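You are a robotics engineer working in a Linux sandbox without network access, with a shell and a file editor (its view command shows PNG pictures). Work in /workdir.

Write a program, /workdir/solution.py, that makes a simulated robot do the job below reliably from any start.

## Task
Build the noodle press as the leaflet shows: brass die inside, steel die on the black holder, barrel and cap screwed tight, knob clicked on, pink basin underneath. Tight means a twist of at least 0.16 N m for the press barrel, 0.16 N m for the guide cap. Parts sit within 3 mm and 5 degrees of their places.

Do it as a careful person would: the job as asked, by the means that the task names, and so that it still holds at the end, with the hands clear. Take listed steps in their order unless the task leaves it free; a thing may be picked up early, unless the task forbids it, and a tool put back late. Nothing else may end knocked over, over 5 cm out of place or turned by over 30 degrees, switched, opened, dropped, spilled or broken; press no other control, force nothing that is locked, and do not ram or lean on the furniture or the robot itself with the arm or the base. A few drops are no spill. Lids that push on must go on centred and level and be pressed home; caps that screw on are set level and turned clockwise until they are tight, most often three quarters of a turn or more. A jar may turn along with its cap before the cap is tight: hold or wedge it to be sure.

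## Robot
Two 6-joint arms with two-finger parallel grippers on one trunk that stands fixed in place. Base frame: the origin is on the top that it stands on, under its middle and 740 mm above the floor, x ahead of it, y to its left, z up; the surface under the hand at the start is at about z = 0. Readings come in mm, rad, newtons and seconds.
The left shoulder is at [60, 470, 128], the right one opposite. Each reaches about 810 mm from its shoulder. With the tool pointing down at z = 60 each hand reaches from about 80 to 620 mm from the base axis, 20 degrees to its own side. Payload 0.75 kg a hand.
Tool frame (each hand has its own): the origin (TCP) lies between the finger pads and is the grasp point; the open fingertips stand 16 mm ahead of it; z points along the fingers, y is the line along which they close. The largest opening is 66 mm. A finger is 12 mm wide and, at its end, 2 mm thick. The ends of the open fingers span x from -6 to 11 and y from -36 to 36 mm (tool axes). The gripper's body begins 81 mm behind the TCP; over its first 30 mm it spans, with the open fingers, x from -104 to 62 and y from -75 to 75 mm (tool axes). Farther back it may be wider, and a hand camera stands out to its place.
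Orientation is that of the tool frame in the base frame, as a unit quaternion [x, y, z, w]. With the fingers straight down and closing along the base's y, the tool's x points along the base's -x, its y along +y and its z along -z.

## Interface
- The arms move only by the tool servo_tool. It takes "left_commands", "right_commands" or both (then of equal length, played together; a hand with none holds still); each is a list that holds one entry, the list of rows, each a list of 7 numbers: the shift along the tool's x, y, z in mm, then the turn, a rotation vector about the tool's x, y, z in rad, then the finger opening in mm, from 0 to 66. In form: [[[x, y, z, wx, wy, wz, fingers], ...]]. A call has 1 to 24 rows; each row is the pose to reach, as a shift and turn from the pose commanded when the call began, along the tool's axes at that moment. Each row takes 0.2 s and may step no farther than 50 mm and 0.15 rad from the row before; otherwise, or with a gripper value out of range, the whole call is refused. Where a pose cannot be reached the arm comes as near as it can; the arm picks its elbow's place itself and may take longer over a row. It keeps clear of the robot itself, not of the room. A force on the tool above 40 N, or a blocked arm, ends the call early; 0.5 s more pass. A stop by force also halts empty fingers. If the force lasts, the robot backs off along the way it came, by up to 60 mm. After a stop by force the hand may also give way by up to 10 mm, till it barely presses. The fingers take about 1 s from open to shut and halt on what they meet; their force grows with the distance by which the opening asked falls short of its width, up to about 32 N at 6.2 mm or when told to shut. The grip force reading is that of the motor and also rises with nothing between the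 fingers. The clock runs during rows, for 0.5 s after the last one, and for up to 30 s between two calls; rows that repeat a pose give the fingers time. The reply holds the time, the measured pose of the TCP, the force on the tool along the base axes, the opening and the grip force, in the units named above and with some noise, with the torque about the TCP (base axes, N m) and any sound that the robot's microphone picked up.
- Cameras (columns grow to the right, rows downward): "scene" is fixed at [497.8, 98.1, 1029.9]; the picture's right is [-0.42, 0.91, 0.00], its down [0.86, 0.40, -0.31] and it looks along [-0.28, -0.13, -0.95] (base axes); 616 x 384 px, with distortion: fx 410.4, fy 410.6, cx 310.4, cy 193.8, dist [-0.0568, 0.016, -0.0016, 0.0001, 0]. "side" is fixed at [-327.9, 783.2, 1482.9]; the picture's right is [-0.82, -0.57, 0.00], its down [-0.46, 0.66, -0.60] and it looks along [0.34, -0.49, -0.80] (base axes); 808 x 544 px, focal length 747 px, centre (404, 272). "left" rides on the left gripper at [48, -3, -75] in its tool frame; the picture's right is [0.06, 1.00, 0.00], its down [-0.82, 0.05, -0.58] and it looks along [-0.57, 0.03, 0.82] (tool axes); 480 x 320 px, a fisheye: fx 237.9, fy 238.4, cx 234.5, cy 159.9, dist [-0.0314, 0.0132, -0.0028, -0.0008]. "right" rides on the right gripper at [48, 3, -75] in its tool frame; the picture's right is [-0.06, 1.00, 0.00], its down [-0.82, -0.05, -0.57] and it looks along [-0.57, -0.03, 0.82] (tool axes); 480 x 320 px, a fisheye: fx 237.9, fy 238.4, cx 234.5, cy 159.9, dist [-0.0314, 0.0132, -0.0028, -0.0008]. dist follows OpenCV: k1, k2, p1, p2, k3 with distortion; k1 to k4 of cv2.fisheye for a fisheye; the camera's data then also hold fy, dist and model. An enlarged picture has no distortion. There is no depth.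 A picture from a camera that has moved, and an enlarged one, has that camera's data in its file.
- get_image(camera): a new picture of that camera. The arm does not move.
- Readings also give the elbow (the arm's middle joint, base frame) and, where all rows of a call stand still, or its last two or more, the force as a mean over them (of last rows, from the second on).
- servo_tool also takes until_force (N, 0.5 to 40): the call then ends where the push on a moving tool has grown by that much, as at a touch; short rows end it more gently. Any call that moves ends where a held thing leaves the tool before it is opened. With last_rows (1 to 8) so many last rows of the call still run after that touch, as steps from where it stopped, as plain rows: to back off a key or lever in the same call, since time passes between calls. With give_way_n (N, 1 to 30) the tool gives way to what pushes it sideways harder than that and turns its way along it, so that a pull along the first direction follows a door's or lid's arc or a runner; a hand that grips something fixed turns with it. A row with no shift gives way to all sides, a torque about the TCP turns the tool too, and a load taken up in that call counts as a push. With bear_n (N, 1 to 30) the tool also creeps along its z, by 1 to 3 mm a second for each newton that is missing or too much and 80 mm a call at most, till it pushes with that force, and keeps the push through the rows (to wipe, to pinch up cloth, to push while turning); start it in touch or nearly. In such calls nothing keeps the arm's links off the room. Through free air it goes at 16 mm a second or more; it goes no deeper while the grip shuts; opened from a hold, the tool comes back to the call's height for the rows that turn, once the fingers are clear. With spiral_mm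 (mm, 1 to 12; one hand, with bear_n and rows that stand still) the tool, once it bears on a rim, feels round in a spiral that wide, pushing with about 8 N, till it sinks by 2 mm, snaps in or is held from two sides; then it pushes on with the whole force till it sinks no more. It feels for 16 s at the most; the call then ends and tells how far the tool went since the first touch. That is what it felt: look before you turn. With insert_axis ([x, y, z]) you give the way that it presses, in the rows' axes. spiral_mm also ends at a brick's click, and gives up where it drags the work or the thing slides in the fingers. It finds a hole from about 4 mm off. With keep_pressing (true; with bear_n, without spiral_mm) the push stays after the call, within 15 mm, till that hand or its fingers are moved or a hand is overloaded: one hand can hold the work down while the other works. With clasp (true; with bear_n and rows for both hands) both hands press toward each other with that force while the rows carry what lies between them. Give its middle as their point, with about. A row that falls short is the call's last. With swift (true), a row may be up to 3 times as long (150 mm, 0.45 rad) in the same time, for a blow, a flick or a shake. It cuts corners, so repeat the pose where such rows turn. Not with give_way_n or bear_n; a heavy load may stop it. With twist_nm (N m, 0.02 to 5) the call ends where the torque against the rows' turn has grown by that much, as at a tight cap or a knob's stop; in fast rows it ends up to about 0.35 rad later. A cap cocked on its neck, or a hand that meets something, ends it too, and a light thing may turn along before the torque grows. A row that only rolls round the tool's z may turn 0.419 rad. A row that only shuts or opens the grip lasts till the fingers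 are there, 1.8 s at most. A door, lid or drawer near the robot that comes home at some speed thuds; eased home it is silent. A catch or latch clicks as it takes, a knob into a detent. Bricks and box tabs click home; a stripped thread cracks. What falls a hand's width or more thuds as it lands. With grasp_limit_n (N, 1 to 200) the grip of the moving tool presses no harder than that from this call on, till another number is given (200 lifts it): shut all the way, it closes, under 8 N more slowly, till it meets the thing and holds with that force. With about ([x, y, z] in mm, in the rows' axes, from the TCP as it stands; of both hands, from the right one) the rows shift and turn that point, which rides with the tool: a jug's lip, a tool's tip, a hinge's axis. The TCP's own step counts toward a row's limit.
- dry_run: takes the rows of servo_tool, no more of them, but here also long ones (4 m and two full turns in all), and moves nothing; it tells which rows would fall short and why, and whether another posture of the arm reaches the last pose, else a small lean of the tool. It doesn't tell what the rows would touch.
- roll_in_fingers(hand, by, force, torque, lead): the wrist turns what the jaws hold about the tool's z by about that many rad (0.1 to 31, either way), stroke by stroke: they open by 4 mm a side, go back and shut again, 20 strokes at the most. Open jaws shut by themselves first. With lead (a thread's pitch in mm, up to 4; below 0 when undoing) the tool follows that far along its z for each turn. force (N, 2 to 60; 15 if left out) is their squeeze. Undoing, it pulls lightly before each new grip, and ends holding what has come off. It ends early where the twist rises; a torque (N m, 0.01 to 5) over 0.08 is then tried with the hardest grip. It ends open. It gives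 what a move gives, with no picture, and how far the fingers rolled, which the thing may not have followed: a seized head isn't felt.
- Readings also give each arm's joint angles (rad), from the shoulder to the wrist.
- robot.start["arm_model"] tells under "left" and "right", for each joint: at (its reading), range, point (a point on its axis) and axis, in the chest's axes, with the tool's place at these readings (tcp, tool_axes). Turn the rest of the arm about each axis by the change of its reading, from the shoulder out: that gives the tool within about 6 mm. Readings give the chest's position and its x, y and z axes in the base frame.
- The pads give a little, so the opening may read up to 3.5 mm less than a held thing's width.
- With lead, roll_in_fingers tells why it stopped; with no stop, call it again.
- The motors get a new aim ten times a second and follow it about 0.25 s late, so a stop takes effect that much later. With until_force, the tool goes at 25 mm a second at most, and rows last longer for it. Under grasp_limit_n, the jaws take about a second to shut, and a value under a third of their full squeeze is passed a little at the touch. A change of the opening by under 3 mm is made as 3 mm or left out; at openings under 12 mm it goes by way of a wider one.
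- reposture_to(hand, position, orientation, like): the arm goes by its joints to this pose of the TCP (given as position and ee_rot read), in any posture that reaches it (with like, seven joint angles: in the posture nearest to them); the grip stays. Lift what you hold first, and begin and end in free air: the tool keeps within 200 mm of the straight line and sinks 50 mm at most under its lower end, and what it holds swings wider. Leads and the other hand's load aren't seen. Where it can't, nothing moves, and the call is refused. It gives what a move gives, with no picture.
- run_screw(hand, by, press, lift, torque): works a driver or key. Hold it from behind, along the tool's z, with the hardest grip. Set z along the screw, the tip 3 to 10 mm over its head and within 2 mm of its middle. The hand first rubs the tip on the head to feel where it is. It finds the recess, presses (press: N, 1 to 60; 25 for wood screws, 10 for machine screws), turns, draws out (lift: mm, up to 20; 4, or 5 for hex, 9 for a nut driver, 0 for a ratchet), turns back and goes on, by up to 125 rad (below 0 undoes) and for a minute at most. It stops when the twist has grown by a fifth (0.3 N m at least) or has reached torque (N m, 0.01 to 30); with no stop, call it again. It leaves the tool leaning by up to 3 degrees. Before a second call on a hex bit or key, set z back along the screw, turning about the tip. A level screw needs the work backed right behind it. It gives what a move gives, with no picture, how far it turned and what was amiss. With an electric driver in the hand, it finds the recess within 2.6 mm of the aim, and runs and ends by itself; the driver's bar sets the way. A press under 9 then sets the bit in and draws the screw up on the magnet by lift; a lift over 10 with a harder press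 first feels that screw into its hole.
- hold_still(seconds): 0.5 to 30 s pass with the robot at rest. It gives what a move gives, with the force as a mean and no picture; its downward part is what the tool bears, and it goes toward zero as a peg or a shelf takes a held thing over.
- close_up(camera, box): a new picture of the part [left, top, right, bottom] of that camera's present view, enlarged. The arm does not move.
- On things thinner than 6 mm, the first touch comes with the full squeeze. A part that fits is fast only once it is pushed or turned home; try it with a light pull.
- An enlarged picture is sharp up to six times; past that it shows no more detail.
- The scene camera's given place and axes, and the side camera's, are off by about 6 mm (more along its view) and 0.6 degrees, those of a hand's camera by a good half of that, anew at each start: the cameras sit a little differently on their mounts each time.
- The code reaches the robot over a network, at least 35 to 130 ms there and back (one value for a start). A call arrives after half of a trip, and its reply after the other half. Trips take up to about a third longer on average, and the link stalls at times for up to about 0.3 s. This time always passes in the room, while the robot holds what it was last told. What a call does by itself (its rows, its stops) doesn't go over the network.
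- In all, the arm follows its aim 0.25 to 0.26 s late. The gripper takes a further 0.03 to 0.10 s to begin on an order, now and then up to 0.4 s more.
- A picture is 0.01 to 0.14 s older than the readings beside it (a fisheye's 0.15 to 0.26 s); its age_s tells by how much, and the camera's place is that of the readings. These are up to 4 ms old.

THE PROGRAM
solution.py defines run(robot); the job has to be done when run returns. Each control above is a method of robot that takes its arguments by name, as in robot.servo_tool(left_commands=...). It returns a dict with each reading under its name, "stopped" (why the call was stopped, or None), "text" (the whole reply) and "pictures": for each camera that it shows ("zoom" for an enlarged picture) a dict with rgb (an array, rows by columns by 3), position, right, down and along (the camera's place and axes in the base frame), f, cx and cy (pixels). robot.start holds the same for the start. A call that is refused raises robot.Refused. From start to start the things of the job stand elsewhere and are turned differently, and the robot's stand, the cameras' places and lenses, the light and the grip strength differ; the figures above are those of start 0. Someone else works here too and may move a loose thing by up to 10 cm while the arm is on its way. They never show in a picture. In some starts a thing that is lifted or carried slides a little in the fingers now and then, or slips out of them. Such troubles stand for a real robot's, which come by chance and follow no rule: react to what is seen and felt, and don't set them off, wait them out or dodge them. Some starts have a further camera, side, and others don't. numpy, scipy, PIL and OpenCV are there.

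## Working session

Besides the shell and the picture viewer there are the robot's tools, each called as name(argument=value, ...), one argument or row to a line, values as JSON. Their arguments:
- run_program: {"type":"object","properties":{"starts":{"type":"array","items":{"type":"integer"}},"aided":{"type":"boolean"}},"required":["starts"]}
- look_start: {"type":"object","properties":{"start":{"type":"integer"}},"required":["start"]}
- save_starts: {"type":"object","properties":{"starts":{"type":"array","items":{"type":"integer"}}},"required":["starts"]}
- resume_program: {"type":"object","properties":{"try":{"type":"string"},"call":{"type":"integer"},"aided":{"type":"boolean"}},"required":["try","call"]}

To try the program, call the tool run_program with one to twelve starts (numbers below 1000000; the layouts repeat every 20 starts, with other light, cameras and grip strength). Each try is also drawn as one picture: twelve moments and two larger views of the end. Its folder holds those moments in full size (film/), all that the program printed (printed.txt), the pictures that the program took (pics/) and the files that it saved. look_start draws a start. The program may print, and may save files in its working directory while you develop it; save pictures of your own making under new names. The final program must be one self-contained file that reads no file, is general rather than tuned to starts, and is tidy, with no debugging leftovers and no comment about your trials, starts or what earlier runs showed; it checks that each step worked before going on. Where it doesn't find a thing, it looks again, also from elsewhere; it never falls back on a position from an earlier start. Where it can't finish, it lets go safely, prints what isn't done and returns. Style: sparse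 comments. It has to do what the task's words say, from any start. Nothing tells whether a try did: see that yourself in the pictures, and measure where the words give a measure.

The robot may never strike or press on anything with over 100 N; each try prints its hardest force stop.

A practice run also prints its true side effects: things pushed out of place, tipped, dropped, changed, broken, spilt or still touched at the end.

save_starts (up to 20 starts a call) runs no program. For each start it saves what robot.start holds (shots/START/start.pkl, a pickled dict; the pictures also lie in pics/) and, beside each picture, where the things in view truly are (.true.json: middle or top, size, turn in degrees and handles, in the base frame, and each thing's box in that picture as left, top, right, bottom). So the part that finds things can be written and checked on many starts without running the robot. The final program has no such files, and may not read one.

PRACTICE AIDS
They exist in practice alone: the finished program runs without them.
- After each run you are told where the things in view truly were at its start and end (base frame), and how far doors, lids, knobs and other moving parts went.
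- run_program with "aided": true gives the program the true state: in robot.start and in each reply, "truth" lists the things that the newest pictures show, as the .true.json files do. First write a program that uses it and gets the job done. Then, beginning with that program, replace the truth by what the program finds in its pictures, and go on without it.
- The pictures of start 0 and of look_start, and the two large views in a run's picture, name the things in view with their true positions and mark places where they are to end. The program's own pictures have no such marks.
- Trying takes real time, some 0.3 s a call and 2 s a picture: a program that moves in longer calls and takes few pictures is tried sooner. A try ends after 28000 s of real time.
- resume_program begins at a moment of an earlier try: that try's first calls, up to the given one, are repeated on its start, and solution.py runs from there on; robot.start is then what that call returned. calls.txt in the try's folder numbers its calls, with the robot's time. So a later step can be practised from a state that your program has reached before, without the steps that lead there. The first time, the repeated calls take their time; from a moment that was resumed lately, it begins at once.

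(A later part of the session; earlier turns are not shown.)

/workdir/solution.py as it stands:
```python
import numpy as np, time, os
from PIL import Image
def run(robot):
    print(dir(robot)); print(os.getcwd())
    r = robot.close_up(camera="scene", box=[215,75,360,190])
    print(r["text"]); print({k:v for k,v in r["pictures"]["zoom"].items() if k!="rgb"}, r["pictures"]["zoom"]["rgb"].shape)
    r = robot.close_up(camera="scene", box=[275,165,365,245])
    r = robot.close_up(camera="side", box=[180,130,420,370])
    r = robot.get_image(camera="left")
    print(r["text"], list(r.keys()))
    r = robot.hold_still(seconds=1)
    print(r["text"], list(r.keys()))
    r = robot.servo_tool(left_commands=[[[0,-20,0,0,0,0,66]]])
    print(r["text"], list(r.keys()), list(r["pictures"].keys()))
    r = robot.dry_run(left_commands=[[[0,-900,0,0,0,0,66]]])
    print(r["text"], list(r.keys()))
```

run_program(
  starts=[1],
)

```text
start 1: the program ran to its end; ended at 3 s after 7 calls; force stops 0; side effects: none; picture: runs/003_start1/film.png
truly, at the start (base frame, mm): noodle basin middle [68.0, 272.0, 24.0], turned -120.0 degrees; fine die middle [98.0, -94.0, 8.0], turned 2.0 degrees; coarse die middle [17.0, -91.0, 8.0], turned 76.0 degrees; press plunger middle [0.0, -189.0, 63.0], turned -154.0 degrees; press barrel middle [255.0, 270.0, 27.0], turned -169.0 degrees; guide cap middle [349.0, -258.0, 11.0], turned -105.0 degrees; wooden knob middle [227.0, -138.0, 18.0], turned 18.0 degrees; leaflet middle [431.0, 60.0, 133.0], turned -90.0 degrees
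truly, at the end (base frame, mm): noodle basin middle [68.0, 272.0, 24.0], turned -120.0 degrees; fine die middle [98.0, -94.0, 8.0], turned 2.0 degrees; coarse die middle [17.0, -91.0, 8.0], turned 76.0 degrees; press plunger middle [0.0, -189.0, 63.0], turned -154.0 degrees; press barrel middle [255.0, 270.0, 27.0], turned -169.0 degrees; guide cap middle [349.0, -258.0, 11.0], turned -105.0 degrees; wooden knob middle [227.0, -138.0, 18.0], turned 18.0 degrees; leaflet middle [431.0, 60.0, 133.0], turned -90.0 degrees
ce: [0.4, -0.7, 1.0]
left_mean force: [0.81, 0.13, 1.01]
left_moment: [-0.04, 0.13, -0.06]
left_gripper_width: 65.9
left_finger_force: 0.1
left_joint angles: [0.457, -0.243, 0.0, 1.515, -0.002, 1.885, 0.456]
left_elbow: [47.1, 476.1, 434.1]
right_position: [300.8, -469.7, 324.8]
right_ee_rot: [-0.004, 1.0, 0.0, -0.007]
right_wrist_force: [1.1, 0.6, 1.1]
right_mean force: [1.27, 0.7, 1.4]
right_moment: [-0.04, 0.09, -0.05]
right_gripper_width: 65.9
right_finger_force: 0.1
right_joint angles: [0.002, -0.332, 0.0, 1.588, 0.0, 1.901, -0.005]
right_elbow: [17.9, -470.1, 430.9]
chest position: [0.1, -0.1, 128.0]
chest axes: [[1.0, 0.0, 0.0], [0.0, 1.0, 0.0], [0.0, 0.0, 1.0]] ['stopped', 'text', 't', 'left_position', 'left_ee_rot', 'left_wrist_force', 'left_mean force', 'left_moment', 'left_gripper_width', 'left_finger_force', 'left_joint angles', 'left_elbow', 'right_position', 'right_ee_rot', 'right_wrist_force', 'right_mean force', 'right_moment', 'right_gripper_width', 'right_finger_force', 'right_joint angles', 'right_elbow', 'chest position', 'chest axes', 'pictures']
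t: 2.6
left_position: [299.9, 333.5, 320.8]
left_ee_rot: [0.002, 1.0, 0.006, -0.008]
left_wrist_force: [-4.9, 3.4, -5.3]
left_moment: [0.03, 0.05, -0.08]
left_gripper_width: 65.9
left_finger_force: 0.2
left_joint angles: [0.52, -0.22, 0.0, 1.497, -0.003, 1.885, 0.515]
left_elbow: [53.9, 474.0, 434.0]
right_position: [300.8, -469.7, 324.8]
right_ee_rot: [-0.004, 1.0, 0.0, -0.007]
right_wrist_force: [0.4, 0.1, 1.9]
right_moment: [-0.06, 0.09, -0.05]
right_gripper_width: 65.9
right_finger_force: 0.0
right_joint angles: [0.002, -0.332, 0.0, 1.588, 0.0, 1.901, -0.005]
right_elbow: [17.9, -470.1, 430.9]
left joints allow a turn about the tool's z of: [3.491, -2.443]
chest position: [0.1, -0.1, 128.0]
chest axes: [[1.0, 0.0, 0.0], [0.0, 1.0, 0.0], [0.0, 0.0, 1.0]] ['stopped', 'text', 't', 'left_position', 'left_ee_rot', 'left_wrist_force', 'left_moment', 'left_gripper_width', 'left_finger_force', 'left_joint angles', 'left_elbow', 'right_position', 'right_ee_rot', 'right_wrist_force', 'right_moment', 'right_gripper_width', 'right_finger_force', 'right_joint angles', 'right_elbow', "left joints allow a turn about the tool's z of", 'chest position', 'chest axes', 'pictures'] []
left hand would fall short: row 1 (row 1: joint 5 at its end (1 is at the shoulder); short by 650.0 mm and 0.0 rad; no clear posture reaches the last pose from here) ['stopped', 'text', 'left hand would fall short', 'pictures']
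```

```bash
cd /workdir; ls -R runs/003_start1; head -40 runs/003_start1/printed.txt; cat runs/003_start1/calls.txt
```

```text
runs/003_start1:
calls.txt
film
film.png
pics
printed.txt
solution.py

runs/003_start1/film:
00_0s.png
01_0s.png
02_0s.png
03_0s.png
04_0s.png
05_0s.png
06_3s.png
07_3s.png
08_3s.png
09_3s.png
10_3s.png
11_3s.png

runs/003_start1/pics:
000_left.json
000_left.png
000_right.json
000_right.png
000_scene.json
000_scene.png
000_side.json
000_side.png
001_zoom.json
001_zoom.png
002_zoom.json
002_zoom.png
003_zoom.json
003_zoom.png
004_left.json
004_left.png
['Refused', '__class__', '__delattr__', '__dict__', '__dir__', '__doc__', '__eq__', '__firstlineno__', '__format__', '__ge__', '__getattr__', '__getattribute__', '__getstate__', '__gt__', '__hash__', '__init__', '__init_subclass__', '__le__', '__lt__', '__module__', '__ne__', '__new__', '__reduce__', '__reduce_ex__', '__repr__', '__setattr__', '__sizeof__', '__static_attributes__', '__str__', '__subclasshook__', '__weakref__', '_answer', '_n', 'start']
/workdir/runs/003_start1
3.31 times; it has an f, cx and cy of its own
{'position': array([ -96. ,  153.2, 1096.9]), 'right': array([-0.292 , -0.9564,  0.    ]), 'down': array([-0.9118,  0.2784, -0.3018]), 'along': array([ 0.2886, -0.0881, -0.9534]), 'f': 1016.2, 'cx': 385.0, 'cy': 397.3, 'age_s': 0.042} (385, 616, 3)
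taken ['stopped', 'text', 'taken', 'pictures']
t: 1.9
left_position: [301.6, 351.3, 322.1]
left_ee_rot: [0.0, 1.0, 0.004, -0.006]
left_wrist_force: [0.4, -0.7, 1.0]
left_mean force: [0.81, 0.13, 1.01]
left_moment: [-0.04, 0.13, -0.06]
left_gripper_width: 65.9
left_finger_force: 0.1
left_joint angles: [0.457, -0.243, 0.0, 1.515, -0.002, 1.885, 0.456]
left_elbow: [47.1, 476.1, 434.1]
right_position: [300.8, -469.7, 324.8]
right_ee_rot: [-0.004, 1.0, 0.0, -0.007]
right_wrist_force: [1.1, 0.6, 1.1]
right_mean force: [1.27, 0.7, 1.4]
right_moment: [-0.04, 0.09, -0.05]
right_gripper_width: 65.9
right_finger_force: 0.1
right_joint angles: [0.002, -0.332, 0.0, 1.588, 0.0, 1.901, -0.005]
right_elbow: [17.9, -470.1, 430.9]
chest position: [0.1, -0.1, 128.0]
chest axes: [[1.0, 0.0, 0.0], [0.0, 1.0, 0.0], [0.0, 0.0, 1.0]] ['stopped', 'text', 't', 'left_position', 'left_ee_rot', 'left_wrist_force', 'left_mean force', 'left_moment', 'left_gripper_width', 'left_finger_force', 'left_joint angles', 'left_elbow', 'right_position', 'right_ee_rot', 'right_wrist_force', 'right_mean force', 'right_moment', 'right_gripper_width', 'right_finger_force', 'right_joint angles', 'right_elbow', 'chest position', 'chest axes', 'pictures']
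t: 2.6
left_position: [299.9, 333.5, 320.8]
left_ee_rot: [0.002, 1.0, 0.006, -0.008]
left_wrist_force: [-4.9, 3.4, -5.3]
left_moment: [0.03, 0.05, -0.08]
left_gripper_width: 65.9
left_finger_force: 0.2
left_joint angles: [0.52, -0.22, 0.0, 1.497, -0.003, 1.885, 0.515]
left_elbow: [53.9, 474.0, 434.0]
right_position: [300.8, -469.7, 324.8]
right_ee_rot: [-0.004, 1.0, 0.0, -0.007]
right_wrist_force: [0.4, 0.1, 1.9]
right_moment: [-0.06, 0.09, -0.05]
right_gripper_width: 65.9
1 0.1 s close_up
2 0.1 s close_up
3 0.2 s close_up
4 0.3 s get_image
5 1.9 s hold_still
6 2.6 s servo_tool
7 2.7 s dry_run
```

View /workdir/runs/003_start1/film.png

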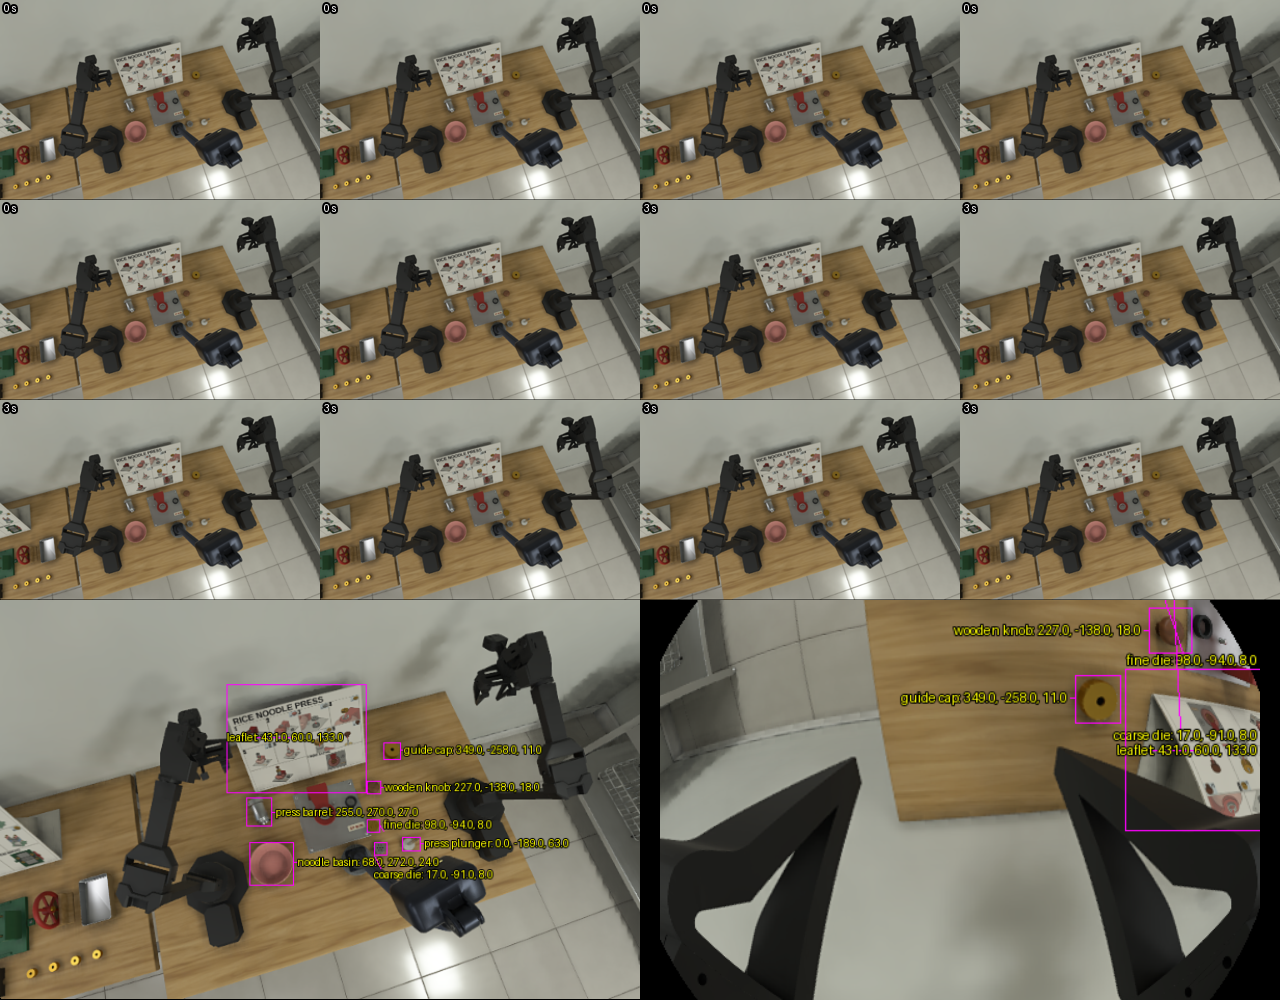

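View /workdir/runs/003_start1/pics/001_zoom.png

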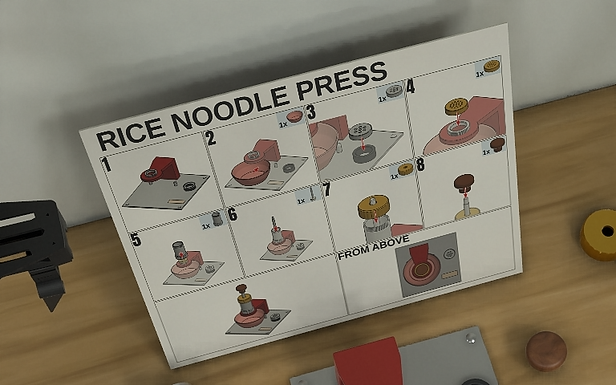

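View /workdir/runs/003_start1/pics/002_zoom.png

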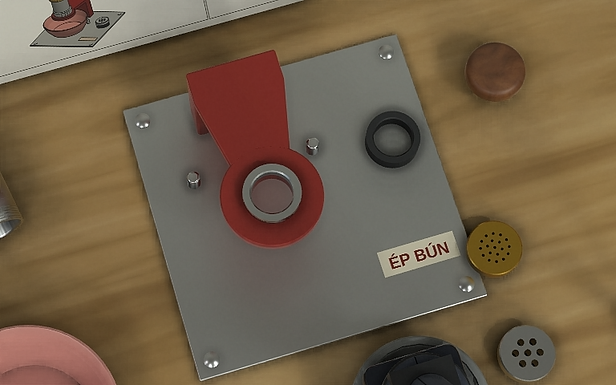

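```bash
cd /workdir; mkdir -p dev; cat > dev/lib0.py <<'EOF'
import numpy as np, cv2, pickle
from scipy.spatial.transform import Rotation as Rot
DOWN = np.array([[-1.,0,0],[0,1,0],[0,0,-1]])
def Rz(a): return Rot.from_rotvec([0,0,a]).as_matrix()
def Ry(a): return Rot.from_rotvec([0,a,0]).as_matrix()
def Rx(a): return Rot.from_rotvec([a,0,0]).as_matrix()
class Arm:
    def __init__(s, robot, side):
        s.robot, s.side = robot, side
        s.read(robot.start)
        s.cp, s.cR = s.p.copy(), s.R.copy(); s.g = 66
    def read(s, r):
        s.r = r
        s.p = np.array(r[s.side+"_position"]); s.R = Rot.from_quat(r[s.side+"_ee_rot"]).as_matrix()
        s.q = np.array(r[s.side+"_joint angles"]); s.f=np.array(r[s.side+"_wrist_force"]); s.w=r[s.side+"_gripper_width"]
    def move(s, p=None, R=None, g=None, step=40, astep=0.13, hold=0, **kw):
        p = s.cp if p is None else np.array(p, float); R = s.cR if R is None else R
        g = s.g if g is None else g
        while True:
            d = s.cR.T@(p-s.cp); w = Rot.from_matrix(s.cR.T@R).as_rotvec()
            n = max(1, int(np.ceil(max(np.linalg.norm(d)/step, np.linalg.norm(w)/astep))))
            m = min(n, 24-hold)
            rows = [[*(d*(i+1)/n), *(w*(i+1)/n), g] for i in range(m)]
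            if m==n: rows += [rows[-1]]*hold
            r = s.robot.servo_tool(**{s.side+"_commands":[[[float(x) for x in row] for row in rows]]}, **kw)
            s.read(r); s.g = g
            s.cp = s.cp + s.cR@(d*m/n); s.cR = s.cR@Rot.from_rotvec(w*m/n).as_matrix()
            if r["stopped"]:
                print("STOP", r["stopped"]); s.cp, s.cR = s.p.copy(), s.R.copy()
                return r
            if m==n: return r
def campt(pic, P):
    P=np.atleast_2d(P)-pic["position"]
    c=np.stack([P@pic["right"],P@pic["down"],P@pic["along"]],-1)
    x,y=c[:,0]/c[:,2],c[:,1]/c[:,2]; m=pic.get("model")
    if m=="fisheye":
        r=np.hypot(c[:,0],c[:,1])+1e-9; t=np.arctan2(r,c[:,2]); k=pic["dist"]
        td=t*(1+k[0]*t**2+k[1]*t**4+k[2]*t**6+k[3]*t**8); x,y=c[:,0]/r*td,c[:,1]/r*td
    elif m=="radial":
        k1,k2,p1,p2,k3=pic["dist"]; r2=x*x+y*y; a=1+k1*r2+k2*r2**2+k3*r2**3
        x,y=x*a+2*p1*x*y+p2*(r2+2*x*x), y*a+p1*(r2+2*y*y)+2*p2*x*y
    return np.stack([pic["f"]*x+pic["cx"],pic.get("fy",pic["f"])*y+pic["cy"]],-1)
def zoom(robot, cam, pic, P, half):
    u,v=campt(pic,P)[0]; H,W=pic["rgb"].shape[:2]
    hw=half*W/H
    u=np.clip(u,hw,W-hw); v=np.clip(v,half,H-half)
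    r=robot.close_up(camera=cam, box=[float(u-hw),float(v-half),float(u+hw),float(v+half)])
    return r["pictures"]["zoom"]
EOF
cat > dev/e1.py <<'EOF'
def run(robot):
    L=Arm(robot,"left"); R=Arm(robot,"right")
    L.move([200,130,300],DOWN); print(L.p)
    L.move([200,60,280],Ry(-0.45)@DOWN); print(L.p)
    pic=robot.get_image(camera="left")["pictures"]["left"]
    for v in (215,130):
        for y in (210,110,10,-90):
            x=431+(v-133)*0.70
            z=zoom(robot,"left",pic,[x,y,v],40)
            print({k:v for k,v in z.items() if k!="rgb"})
    for y in (160,-40):
        zoom(robot,"left",pic,[375,y,50],45)
EOF
cat dev/lib0.py dev/e1.py > solution.py
```

```text
(no output)
```

run_program(
  starts=[1],
)

```text
start 1: the program ran to its end; ended at 4 s after 13 calls; force stops 0; side effects: none; picture: runs/004_start1/film.png
truly, at the start (base frame, mm): noodle basin middle [68.0, 272.0, 24.0], turned -120.0 degrees; fine die middle [98.0, -94.0, 8.0], turned 2.0 degrees; coarse die middle [17.0, -91.0, 8.0], turned 76.0 degrees; press plunger middle [0.0, -189.0, 63.0], turned -154.0 degrees; press barrel middle [255.0, 270.0, 27.0], turned -169.0 degrees; guide cap middle [349.0, -258.0, 11.0], turned -105.0 degrees; wooden knob middle [227.0, -138.0, 18.0], turned 18.0 degrees; leaflet middle [431.0, 60.0, 133.0], turned -90.0 degrees
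truly, at the end (base frame, mm): noodle basin middle [68.0, 272.0, 24.0], turned -120.0 degrees; fine die middle [98.0, -94.0, 8.0], turned 2.0 degrees; coarse die middle [17.0, -91.0, 8.0], turned 76.0 degrees; press plunger middle [0.0, -189.0, 63.0], turned -154.0 degrees; press barrel middle [255.0, 270.0, 27.0], turned -169.0 degrees; guide cap middle [349.0, -258.0, 11.0], turned -105.0 degrees; wooden knob middle [227.0, -138.0, 18.0], turned 18.0 degrees; leaflet middle [431.0, 60.0, 133.0], turned -90.0 degrees
[198.3 131.4 297.2]
[198.7  95.5 286.3]
{'position': array([134.8,  92.4, 345.6]), 'right': array([-5.580e-02,  9.984e-01,  1.000e-04]), 'down': array([0.654 , 0.0364, 0.7557]), 'along': array([ 0.7544,  0.0423, -0.655 ]), 'f': 760.6, 'cx': -1.9, 'cy': -81.9, 'age_s': 0.195}
{'position': array([134.8,  92.4, 345.7]), 'right': array([-5.610e-02,  9.984e-01, -1.000e-04]), 'down': array([0.6539, 0.0368, 0.7557]), 'along': array([ 0.7545,  0.0423, -0.6549]), 'f': 830.4, 'cx': 245.6, 'cy': -92.0, 'age_s': 0.199}
{'position': array([134.8,  92.4, 345.8]), 'right': array([-5.620e-02,  9.984e-01, -5.000e-04]), 'down': array([0.6538, 0.0372, 0.7558]), 'along': array([ 0.7546,  0.0422, -0.6548]), 'f': 753.3, 'cx': 494.6, 'cy': -70.2, 'age_s': 0.202}
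{'position': array([134.8,  92.3, 345.8]), 'right': array([-5.630e-02,  9.984e-01, -7.000e-04]), 'down': array([0.6537, 0.0374, 0.7559]), 'along': array([ 0.7547,  0.0421, -0.6548]), 'f': 571.1, 'cx': 630.4, 'cy': -5.3, 'age_s': 0.205}
{'position': array([134.8,  92.3, 345.8]), 'right': array([-5.630e-02,  9.984e-01, -8.000e-04]), 'down': array([0.6537, 0.0375, 0.7559]), 'along': array([ 0.7547,  0.0421, -0.6548]), 'f': 830.4, 'cx': -12.2, 'cy': 154.5, 'age_s': 0.208}
{'position': array([134.8,  92.3, 345.9]), 'right': array([-5.630e-02,  9.984e-01, -8.000e-04]), 'down': array([0.6537, 0.0375, 0.7559]), 'along': array([ 0.7547,  0.042 , -0.6547]), 'f': 907.6, 'cx': 236.5, 'cy': 160.2, 'age_s': 0.212}
{'position': array([134.8,  92.3, 345.9]), 'right': array([-5.630e-02,  9.984e-01, -9.000e-04]), 'down': array([0.6537, 0.0375, 0.7559]), 'along': array([ 0.7547,  0.042 , -0.6547]), 'f': 833.6, 'cx': 491.9, 'cy': 170.9, 'age_s': 0.215}
{'position': array([134.8,  92.3, 345.9]), 'right': array([-5.630e-02,  9.984e-01, -9.000e-04]), 'down': array([0.6537, 0.0376, 0.7559]), 'along': array([ 0.7547,  0.042 , -0.6547]), 'f': 654.6, 'cx': 649.8, 'cy': 188.8, 'age_s': 0.195}
```

```bash
cd /workdir; cat > dev/mont.py <<'EOF'
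import sys, cv2, numpy as np, os
out=sys.argv[1]; cols=int(sys.argv[2]); fs=sys.argv[3:]
W=int(os.environ.get("W",0))
ims=[cv2.imread(f) for f in fs]
if W: ims=[cv2.resize(i,(W,int(i.shape[0]*W/i.shape[1])),interpolation=cv2.INTER_AREA if W<i.shape[1] else cv2.INTER_CUBIC) for i in ims]
h=max(i.shape[0] for i in ims); w=max(i.shape[1] for i in ims)
rows=(len(ims)+cols-1)//cols
M=np.zeros((rows*h,cols*w,3),np.uint8)
for k,(i,f) in enumerate(zip(ims,fs)):
    i=i.copy(); cv2.putText(i,os.path.basename(f)[:-4][-22:],(3,14),0,0.45,(255,0,255),1)
    M[k//cols*h:k//cols*h+i.shape[0],k%cols*w:k%cols*w+i.shape[1]]=i
cv2.imwrite(out,M)
EOF
python3 dev/mont.py v/a.png 3 runs/004_start1/pics/00[1-9]*.png runs/004_start1/pics/01*.png; ls runs/004_start1/pics
```

```text
000_left.json
000_left.png
000_right.json
000_right.png
000_scene.json
000_scene.png
000_side.json
000_side.png
003_left.json
003_left.png
004_zoom.json
004_zoom.png
005_zoom.json
005_zoom.png
006_zoom.json
006_zoom.png
007_zoom.json
007_zoom.png
008_zoom.json
008_zoom.png
009_zoom.json
009_zoom.png
010_zoom.json
010_zoom.png
011_zoom.json
011_zoom.png
012_zoom.json
012_zoom.png
013_zoom.json
013_zoom.png
```

View /workdir/v/a.png

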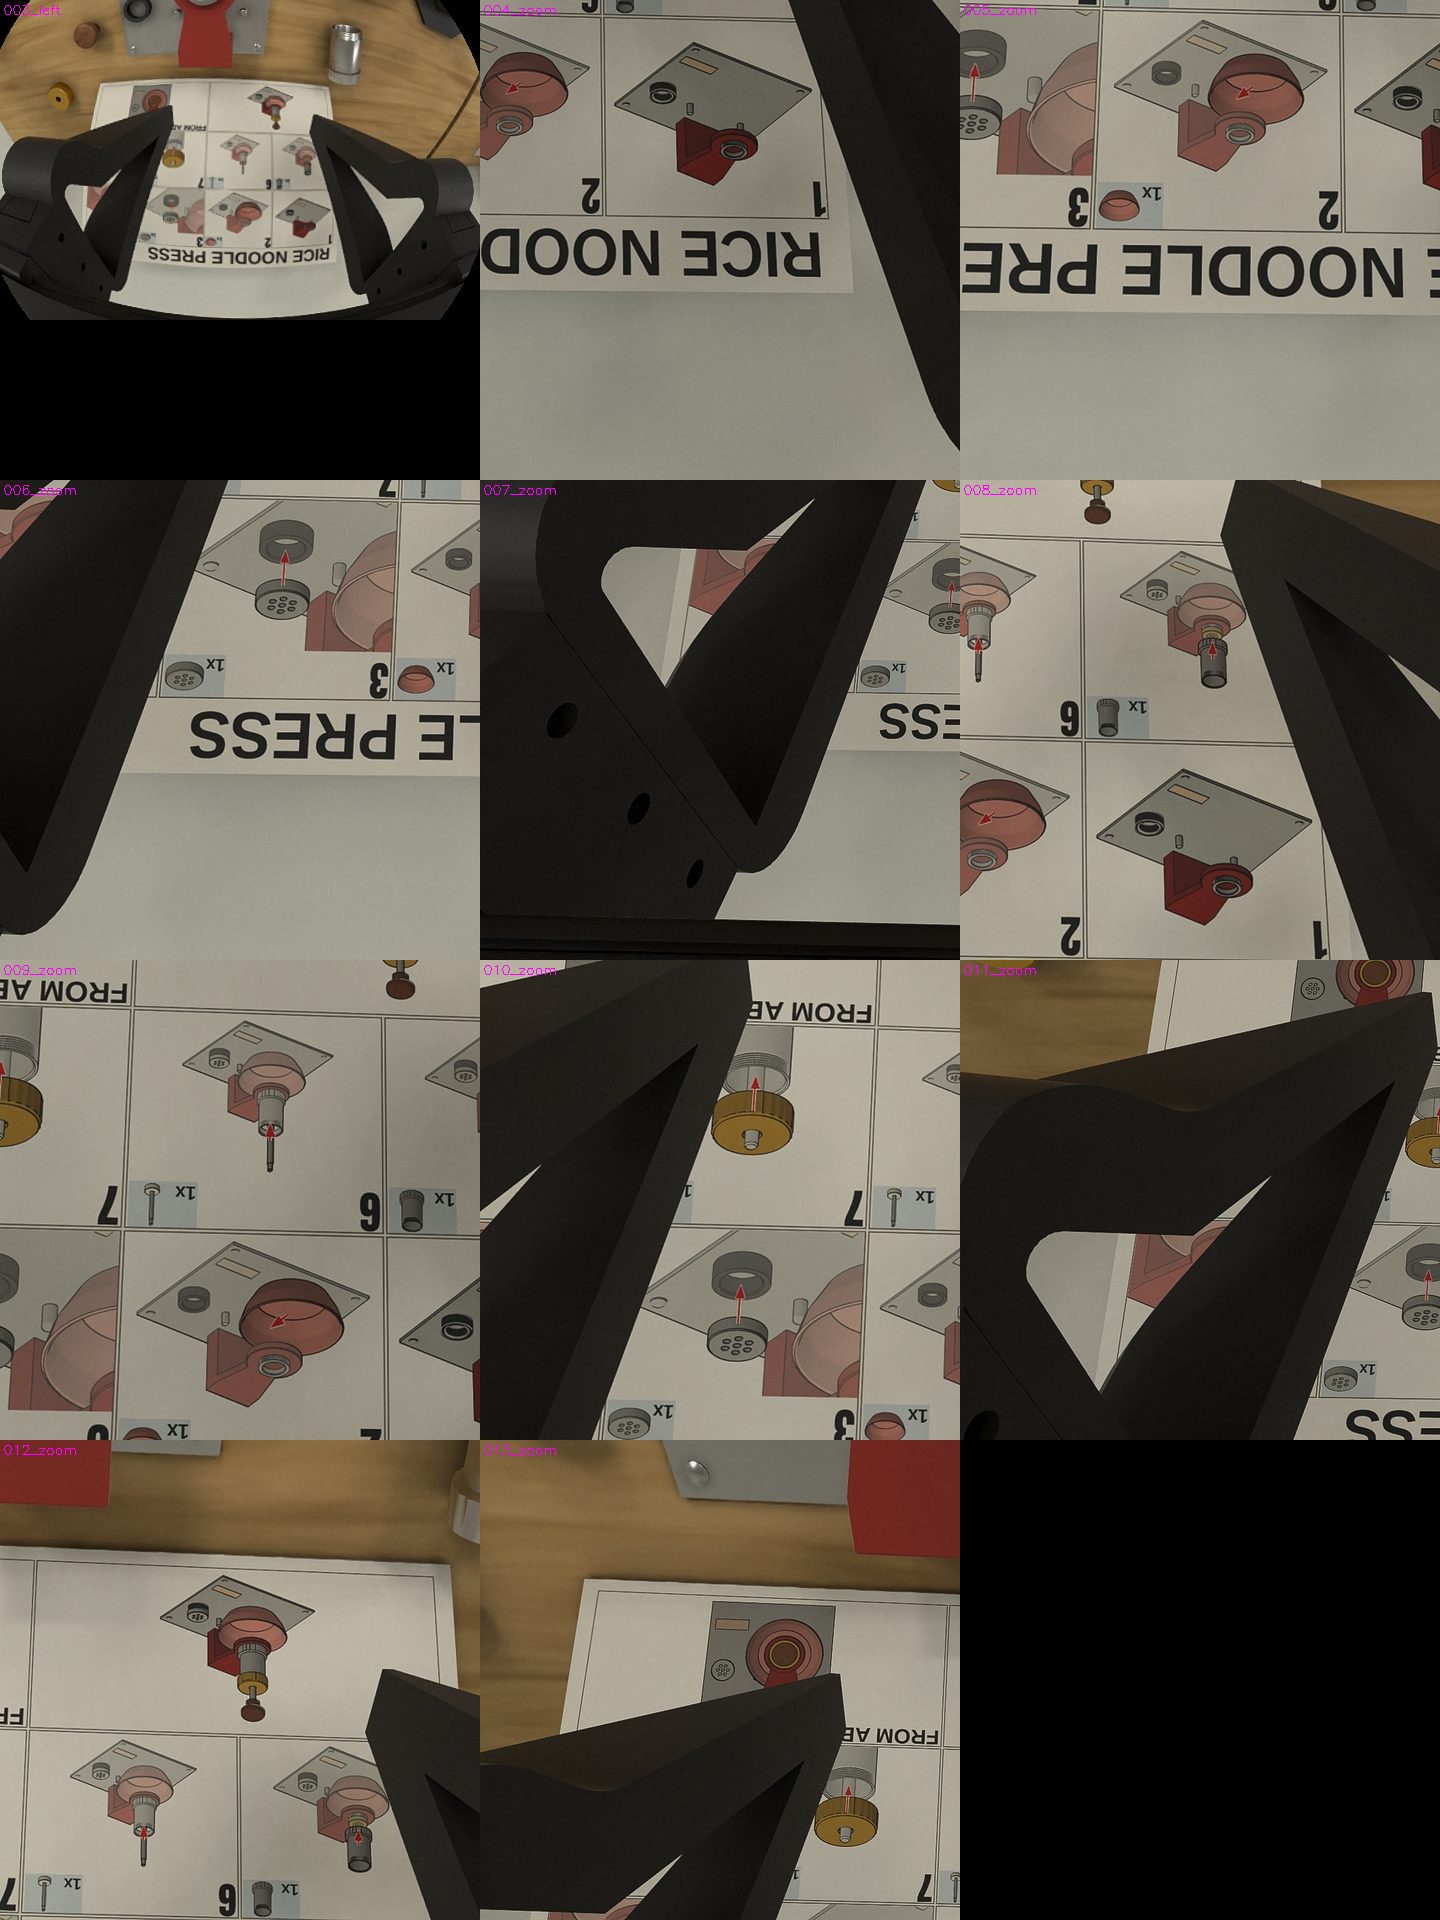

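```bash
cd /workdir; cat > dev/e1.py <<'EOF'
def run(robot):
    L=Arm(robot,"left"); R=Arm(robot,"right")
    print(robot.start["truth"])
    T={t["name"]:t for t in robot.start["truth"]} if isinstance(robot.start["truth"],list) else None
    pic=robot.start["pictures"]["side"]
    for P,h in (([195,45,40],50),([255,270,27],30),([98,-94,8],30),([0,-189,63],45),([349,-258,11],30),([227,-138,18],30),([68,272,24],45)):
        zoom(robot,"side",pic,P,h)
    # right hand low, looking sideways at the stand
    R.move([200,-330,200],DOWN)
    Rr=Rz(np.pi/2)@Ry(-0.75)@DOWN
    R.move([190,-200,110],Rr); print(R.p)
    robot.hold_still(seconds=0.5)
    pic=robot.get_image(camera="right")["pictures"]["right"]
    zoom(robot,"right",pic,[195,45,50],40)
    zoom(robot,"right",pic,[195,45,70],22)
    zoom(robot,"right",pic,[205,-45,10],22)
    zoom(robot,"right",pic,[227,-138,18],40)
    zoom(robot,"right",pic,[98,-94,8],40)
    R.move([200,-300,200])
    R.move([180,-70,300],Ry(-0.45)@DOWN); print(R.p)
    robot.hold_still(seconds=0.5)
    pic=robot.get_image(camera="right")["pictures"]["right"]
    zoom(robot,"right",pic,[470,-90,190],27)
    zoom(robot,"right",pic,[425,-90,125],27)
EOF
cat dev/lib0.py dev/e1.py > solution.py
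```

```text
(no output)
```

run_program(
  starts=[1],
  aided=true,
)

```text
start 1: the program ran to its end; ended at 12 s after 22 calls; force stops 0; side effects: none; picture: runs/005_start1/film.png
truly, at the start (base frame, mm): noodle basin middle [68.0, 272.0, 24.0], turned -120.0 degrees; fine die middle [98.0, -94.0, 8.0], turned 2.0 degrees; coarse die middle [17.0, -91.0, 8.0], turned 76.0 degrees; press plunger middle [0.0, -189.0, 63.0], turned -154.0 degrees; press barrel middle [255.0, 270.0, 27.0], turned -169.0 degrees; guide cap middle [349.0, -258.0, 11.0], turned -105.0 degrees; wooden knob middle [227.0, -138.0, 18.0], turned 18.0 degrees; leaflet middle [431.0, 60.0, 133.0], turned -90.0 degrees
truly, at the end (base frame, mm): noodle basin middle [68.0, 272.0, 24.0], turned -120.0 degrees; fine die middle [98.0, -94.0, 8.0], turned 2.0 degrees; coarse die middle [17.0, -91.0, 8.0], turned 76.0 degrees; press plunger middle [0.0, -189.0, 63.0], turned -154.0 degrees; press barrel middle [255.0, 270.0, 27.0], turned -169.0 degrees; guide cap middle [349.0, -258.0, 11.0], turned -105.0 degrees; wooden knob middle [227.0, -138.0, 18.0], turned 18.0 degrees; leaflet middle [431.0, 60.0, 133.0], turned -90.0 degrees
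[{'name': 'noodle basin', 'centre': [68.0, 272.0, 24.0], 'size': [140.0, 136.0, 47.0], 'yaw': -120.0, 'tilt': 0, 'foot_top_z': [0.0, 47.0]}, {'name': 'fine die', 'centre': [98.0, -94.0, 8.0], 'size': [42.0, 42.0, 15.0], 'yaw': 2.0, 'tilt': 0, 'foot_top_z': [0.0, 15.0]}, {'name': 'coarse die', 'centre': [17.0, -91.0, 8.0], 'size': [42.0, 42.0, 15.0], 'yaw': 76.0, 'tilt': 0, 'foot_top_z': [0.0, 15.0]}, {'name': 'press plunger', 'centre': [0.0, -189.0, 63.0], 'size': [42.0, 42.0, 125.0], 'yaw': -154.0, 'tilt': 0, 'foot_top_z': [0.0, 125.0]}, {'name': 'press barrel', 'centre': [255.0, 270.0, 27.0], 'size': [56.0, 56.0, 85.0], 'yaw': -169.0, 'tilt': 93, 'foot_top_z': [-4.0, 57.0]}, {'name': 'guide cap', 'centre': [349.0, -258.0, 11.0], 'size': [57.0, 57.0, 21.0], 'yaw': -105.0, 'tilt': 0, 'foot_top_z': [0.0, 21.0]}, {'name': 'wooden knob', 'centre': [227.0, -138.0, 18.0], 'size': [46.0, 46.0, 36.0], 'yaw': 18.0, 'tilt': 0, 'foot_top_z': [0.0, 36.0]}, {'name': 'leaflet', 'centre': [431.0, 60.0, 133.0], 'size': [420.0, 193.0, 265.0], 'yaw': -90.0, 'tilt': 0, 'foot_top_z': [0.0, 265.0]}]
[ 192.2 -201.   109. ]
[ 189.4 -178.8  248.6]
```

```bash
cd /workdir; ls runs/005_start1/pics/*.png | xargs -n1 basename | tr '\n' ' '; W=480 python3 dev/mont.py v/a.png 3 runs/005_start1/pics/00[1-7]*.png; W=440 python3 dev/mont.py v/b.png 3 runs/005_start1/pics/01[0-9]*.png runs/005_start1/pics/02[1-9]*.png
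```

```text
000_left.png 000_right.png 000_scene.png 000_side.png 001_zoom.png 002_zoom.png 003_zoom.png 004_zoom.png 005_zoom.png 006_zoom.png 007_zoom.png 012_right.png 013_zoom.png 014_zoom.png 015_zoom.png 016_zoom.png 017_zoom.png 022_right.png 023_zoom.png 024_zoom.png 
```

View /workdir/v/a.png

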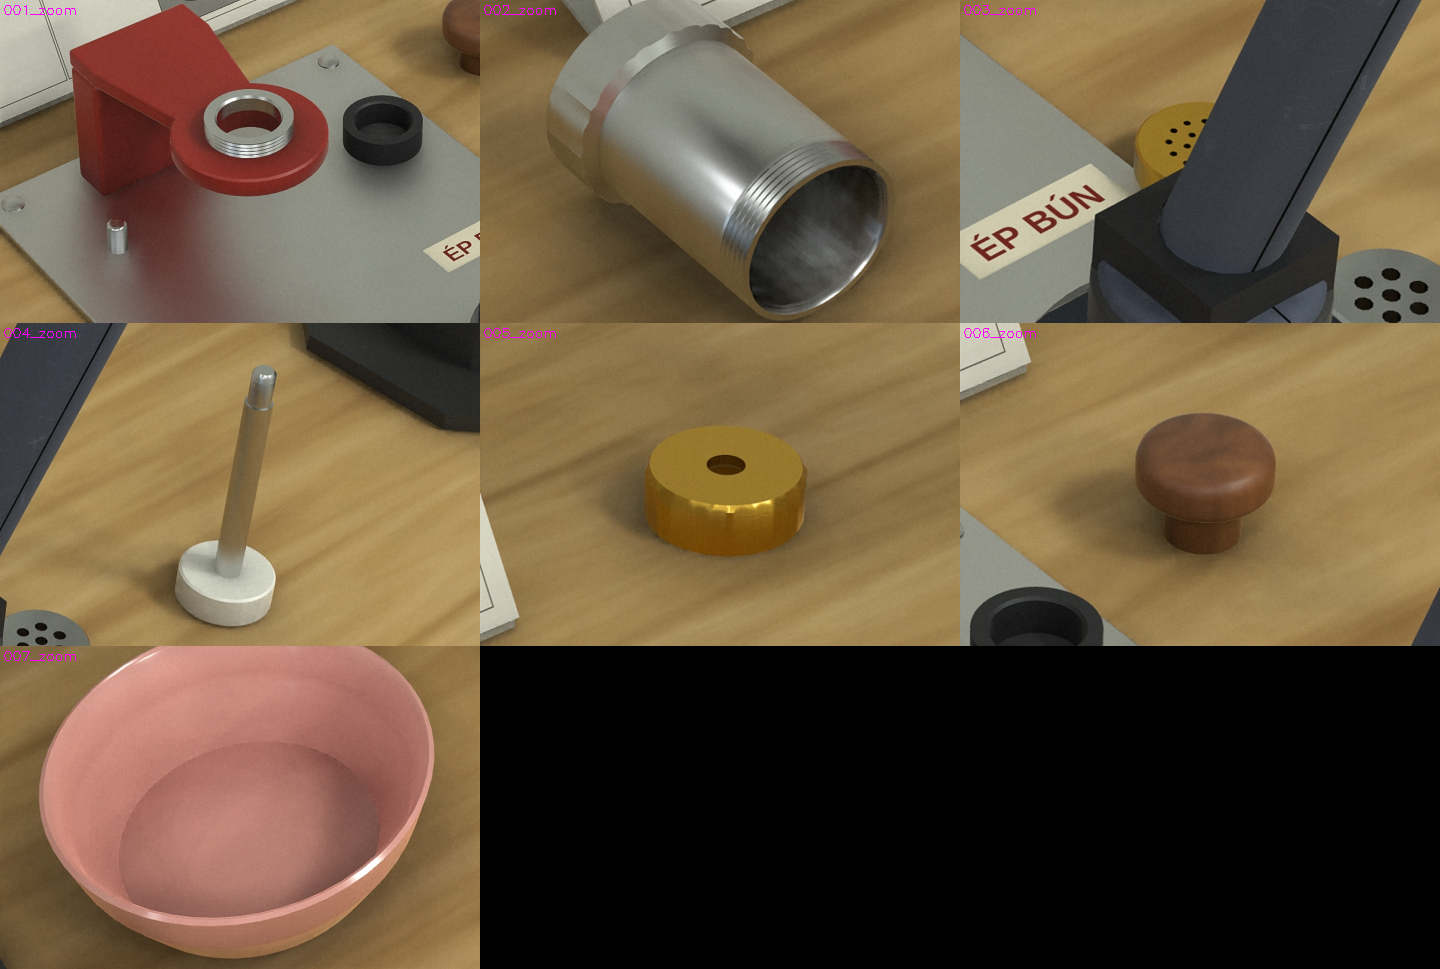

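View /workdir/v/b.png

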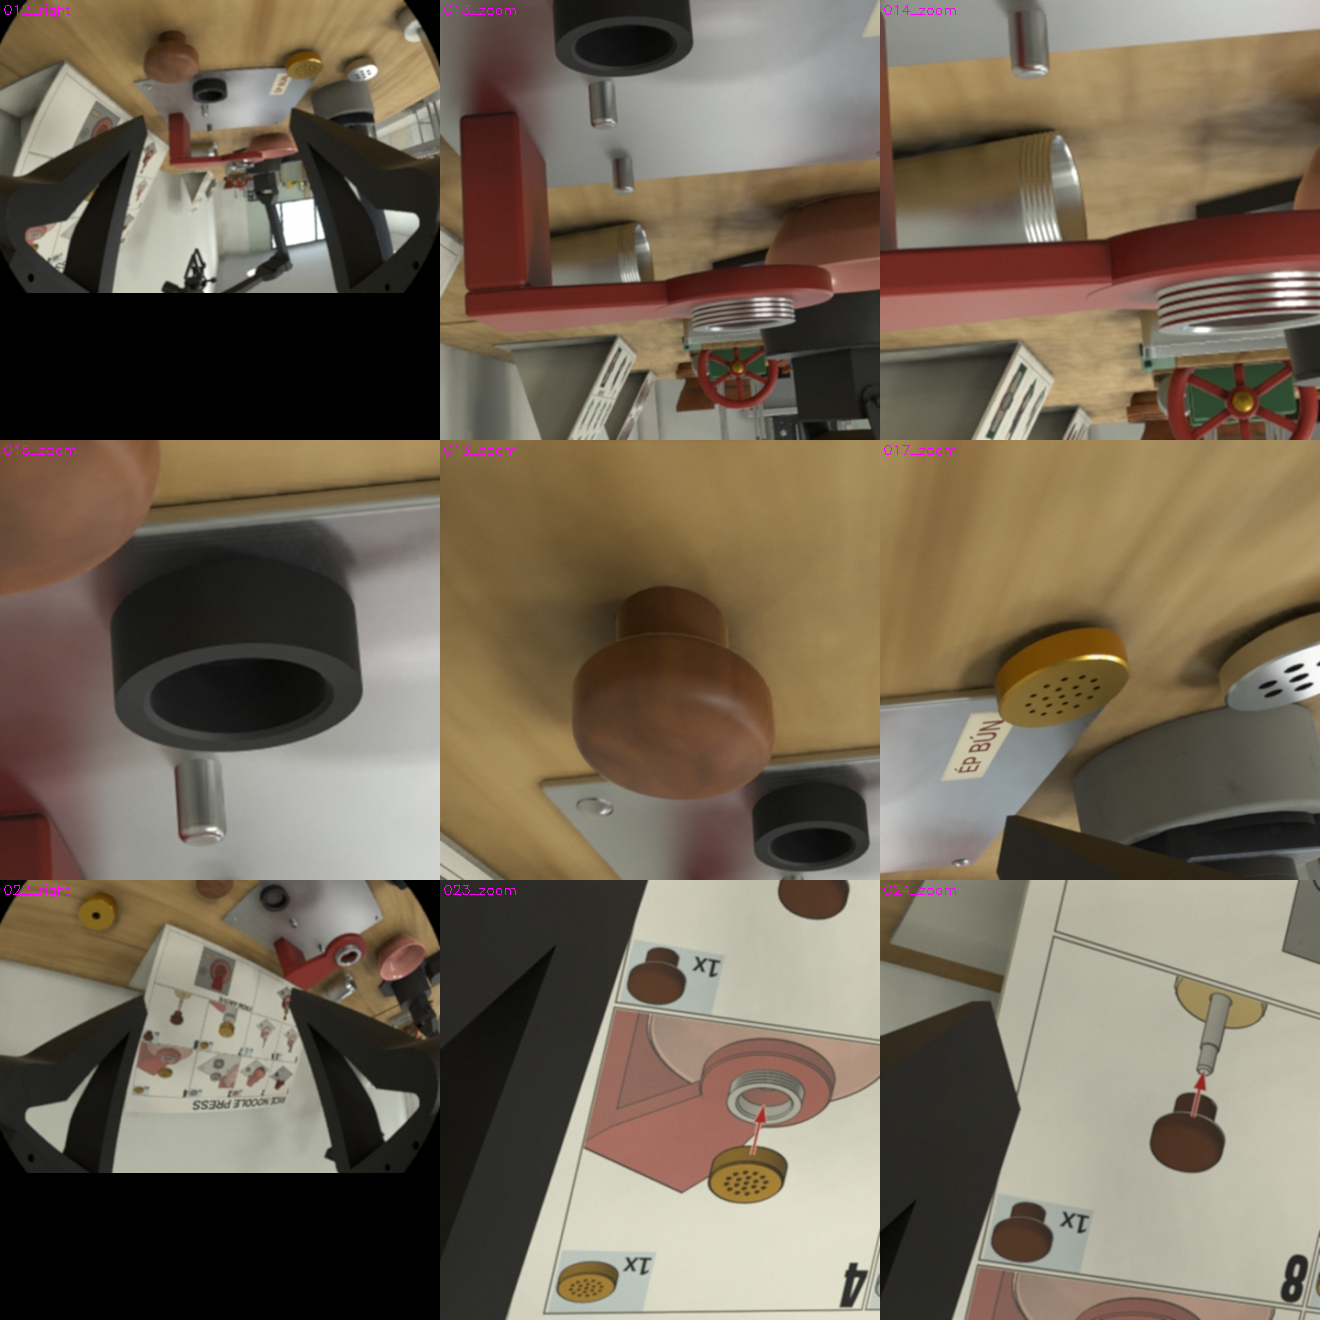

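```bash
cd /workdir
cat > dev/e2.py <<'EOF'
def run(robot):
    L=Arm(robot,"left"); R=Arm(robot,"right")
    T={t["name"]:t for t in robot.start["truth"]}
    log=[]
    lf=np.array(T["leaflet"]["centre"])
    L.move([L.p[0],L.p[1],300],DOWN); R.move([R.p[0],R.p[1],300],DOWN)
    L.move([300,430,300],DOWN); R.move([300,-450,300],DOWN)
    pic=robot.get_image(camera="scene")["pictures"]["scene"]
    rgb=pic["rgb"].astype(float)
    xs,ys=np.meshgrid(np.arange(lf[0]-330,lf[0]-130,2),np.arange(-100,200,2))
    P=np.stack([xs.ravel(),ys.ravel(),np.full(xs.size,70)],-1)
    uv=np.round(campt(pic,P)).astype(int); c=rgb[np.clip(uv[:,1],0,383),np.clip(uv[:,0],0,615)]
    red=(c[:,0]>2.3*c[:,1])&(c[:,0]>2.3*c[:,2])
    N=P[red].mean(0); N[0]=np.percentile(P[red][:,0],1)+36; print("neck",N)
    for cam in ("scene","side"):
        pic=robot.start["pictures"][cam]
        k=pic["f"]/np.linalg.norm(pic["position"]-N)
        log.append((cam,None,zoom(robot,cam,pic,[N[0]-10,N[1]-30,30],150*k)))
        log.append((cam,None,zoom(robot,cam,pic,[N[0]+20,N[1]-25,45],75*k)))
    for A,sg in ((L,1),(R,-1)):
        poses=[([0,0,200],0,0),([0,0,130],0,0),([0,0,200],0,0),([0,0,280],0,0),([40,0,200],0,0),([-40,0,200],0,0),([0,0,200],0,0),([0,80*sg,200],0,0),([0,-60*sg,200],0,0),([0,0,200],0,0),
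           ([0,0,200],-0.8*sg,0),([0,0,200],-1.57*sg,0),([0,0,200],-0.8*sg,0),([0,0,200],0,0),([0,0,200],0.6*sg,0),([0,0,200],0,0),([-20,40*sg,160],-0.9*sg,-0.5),([0,0,200],0,0)]
        for d,yaw,tilt in poses:
            A.move([N[0]+d[0],N[1]+d[1],d[2]],Rz(yaw)@Ry(tilt)@DOWN,hold=3)
            r=robot.hold_still(seconds=0.5); A.read(r)
            pic=robot.get_image(camera=A.side)["pictures"][A.side]
            print(A.side,d,np.round(A.p-A.cp,1),np.round(np.degrees(Rot.from_matrix(A.R@A.cR.T).as_rotvec()),2),A.f)
            log.append((A.side,{k:v for k,v in r.items() if k!="pictures"},pic))
        A.move([300,sg*430,300],DOWN)
    pickle.dump((N,robot.start["arm_model"],T,log),open("log.pkl","wb"))
EOF
cat dev/lib0.py dev/e2.py > solution.py
```

```text
(no output)
```

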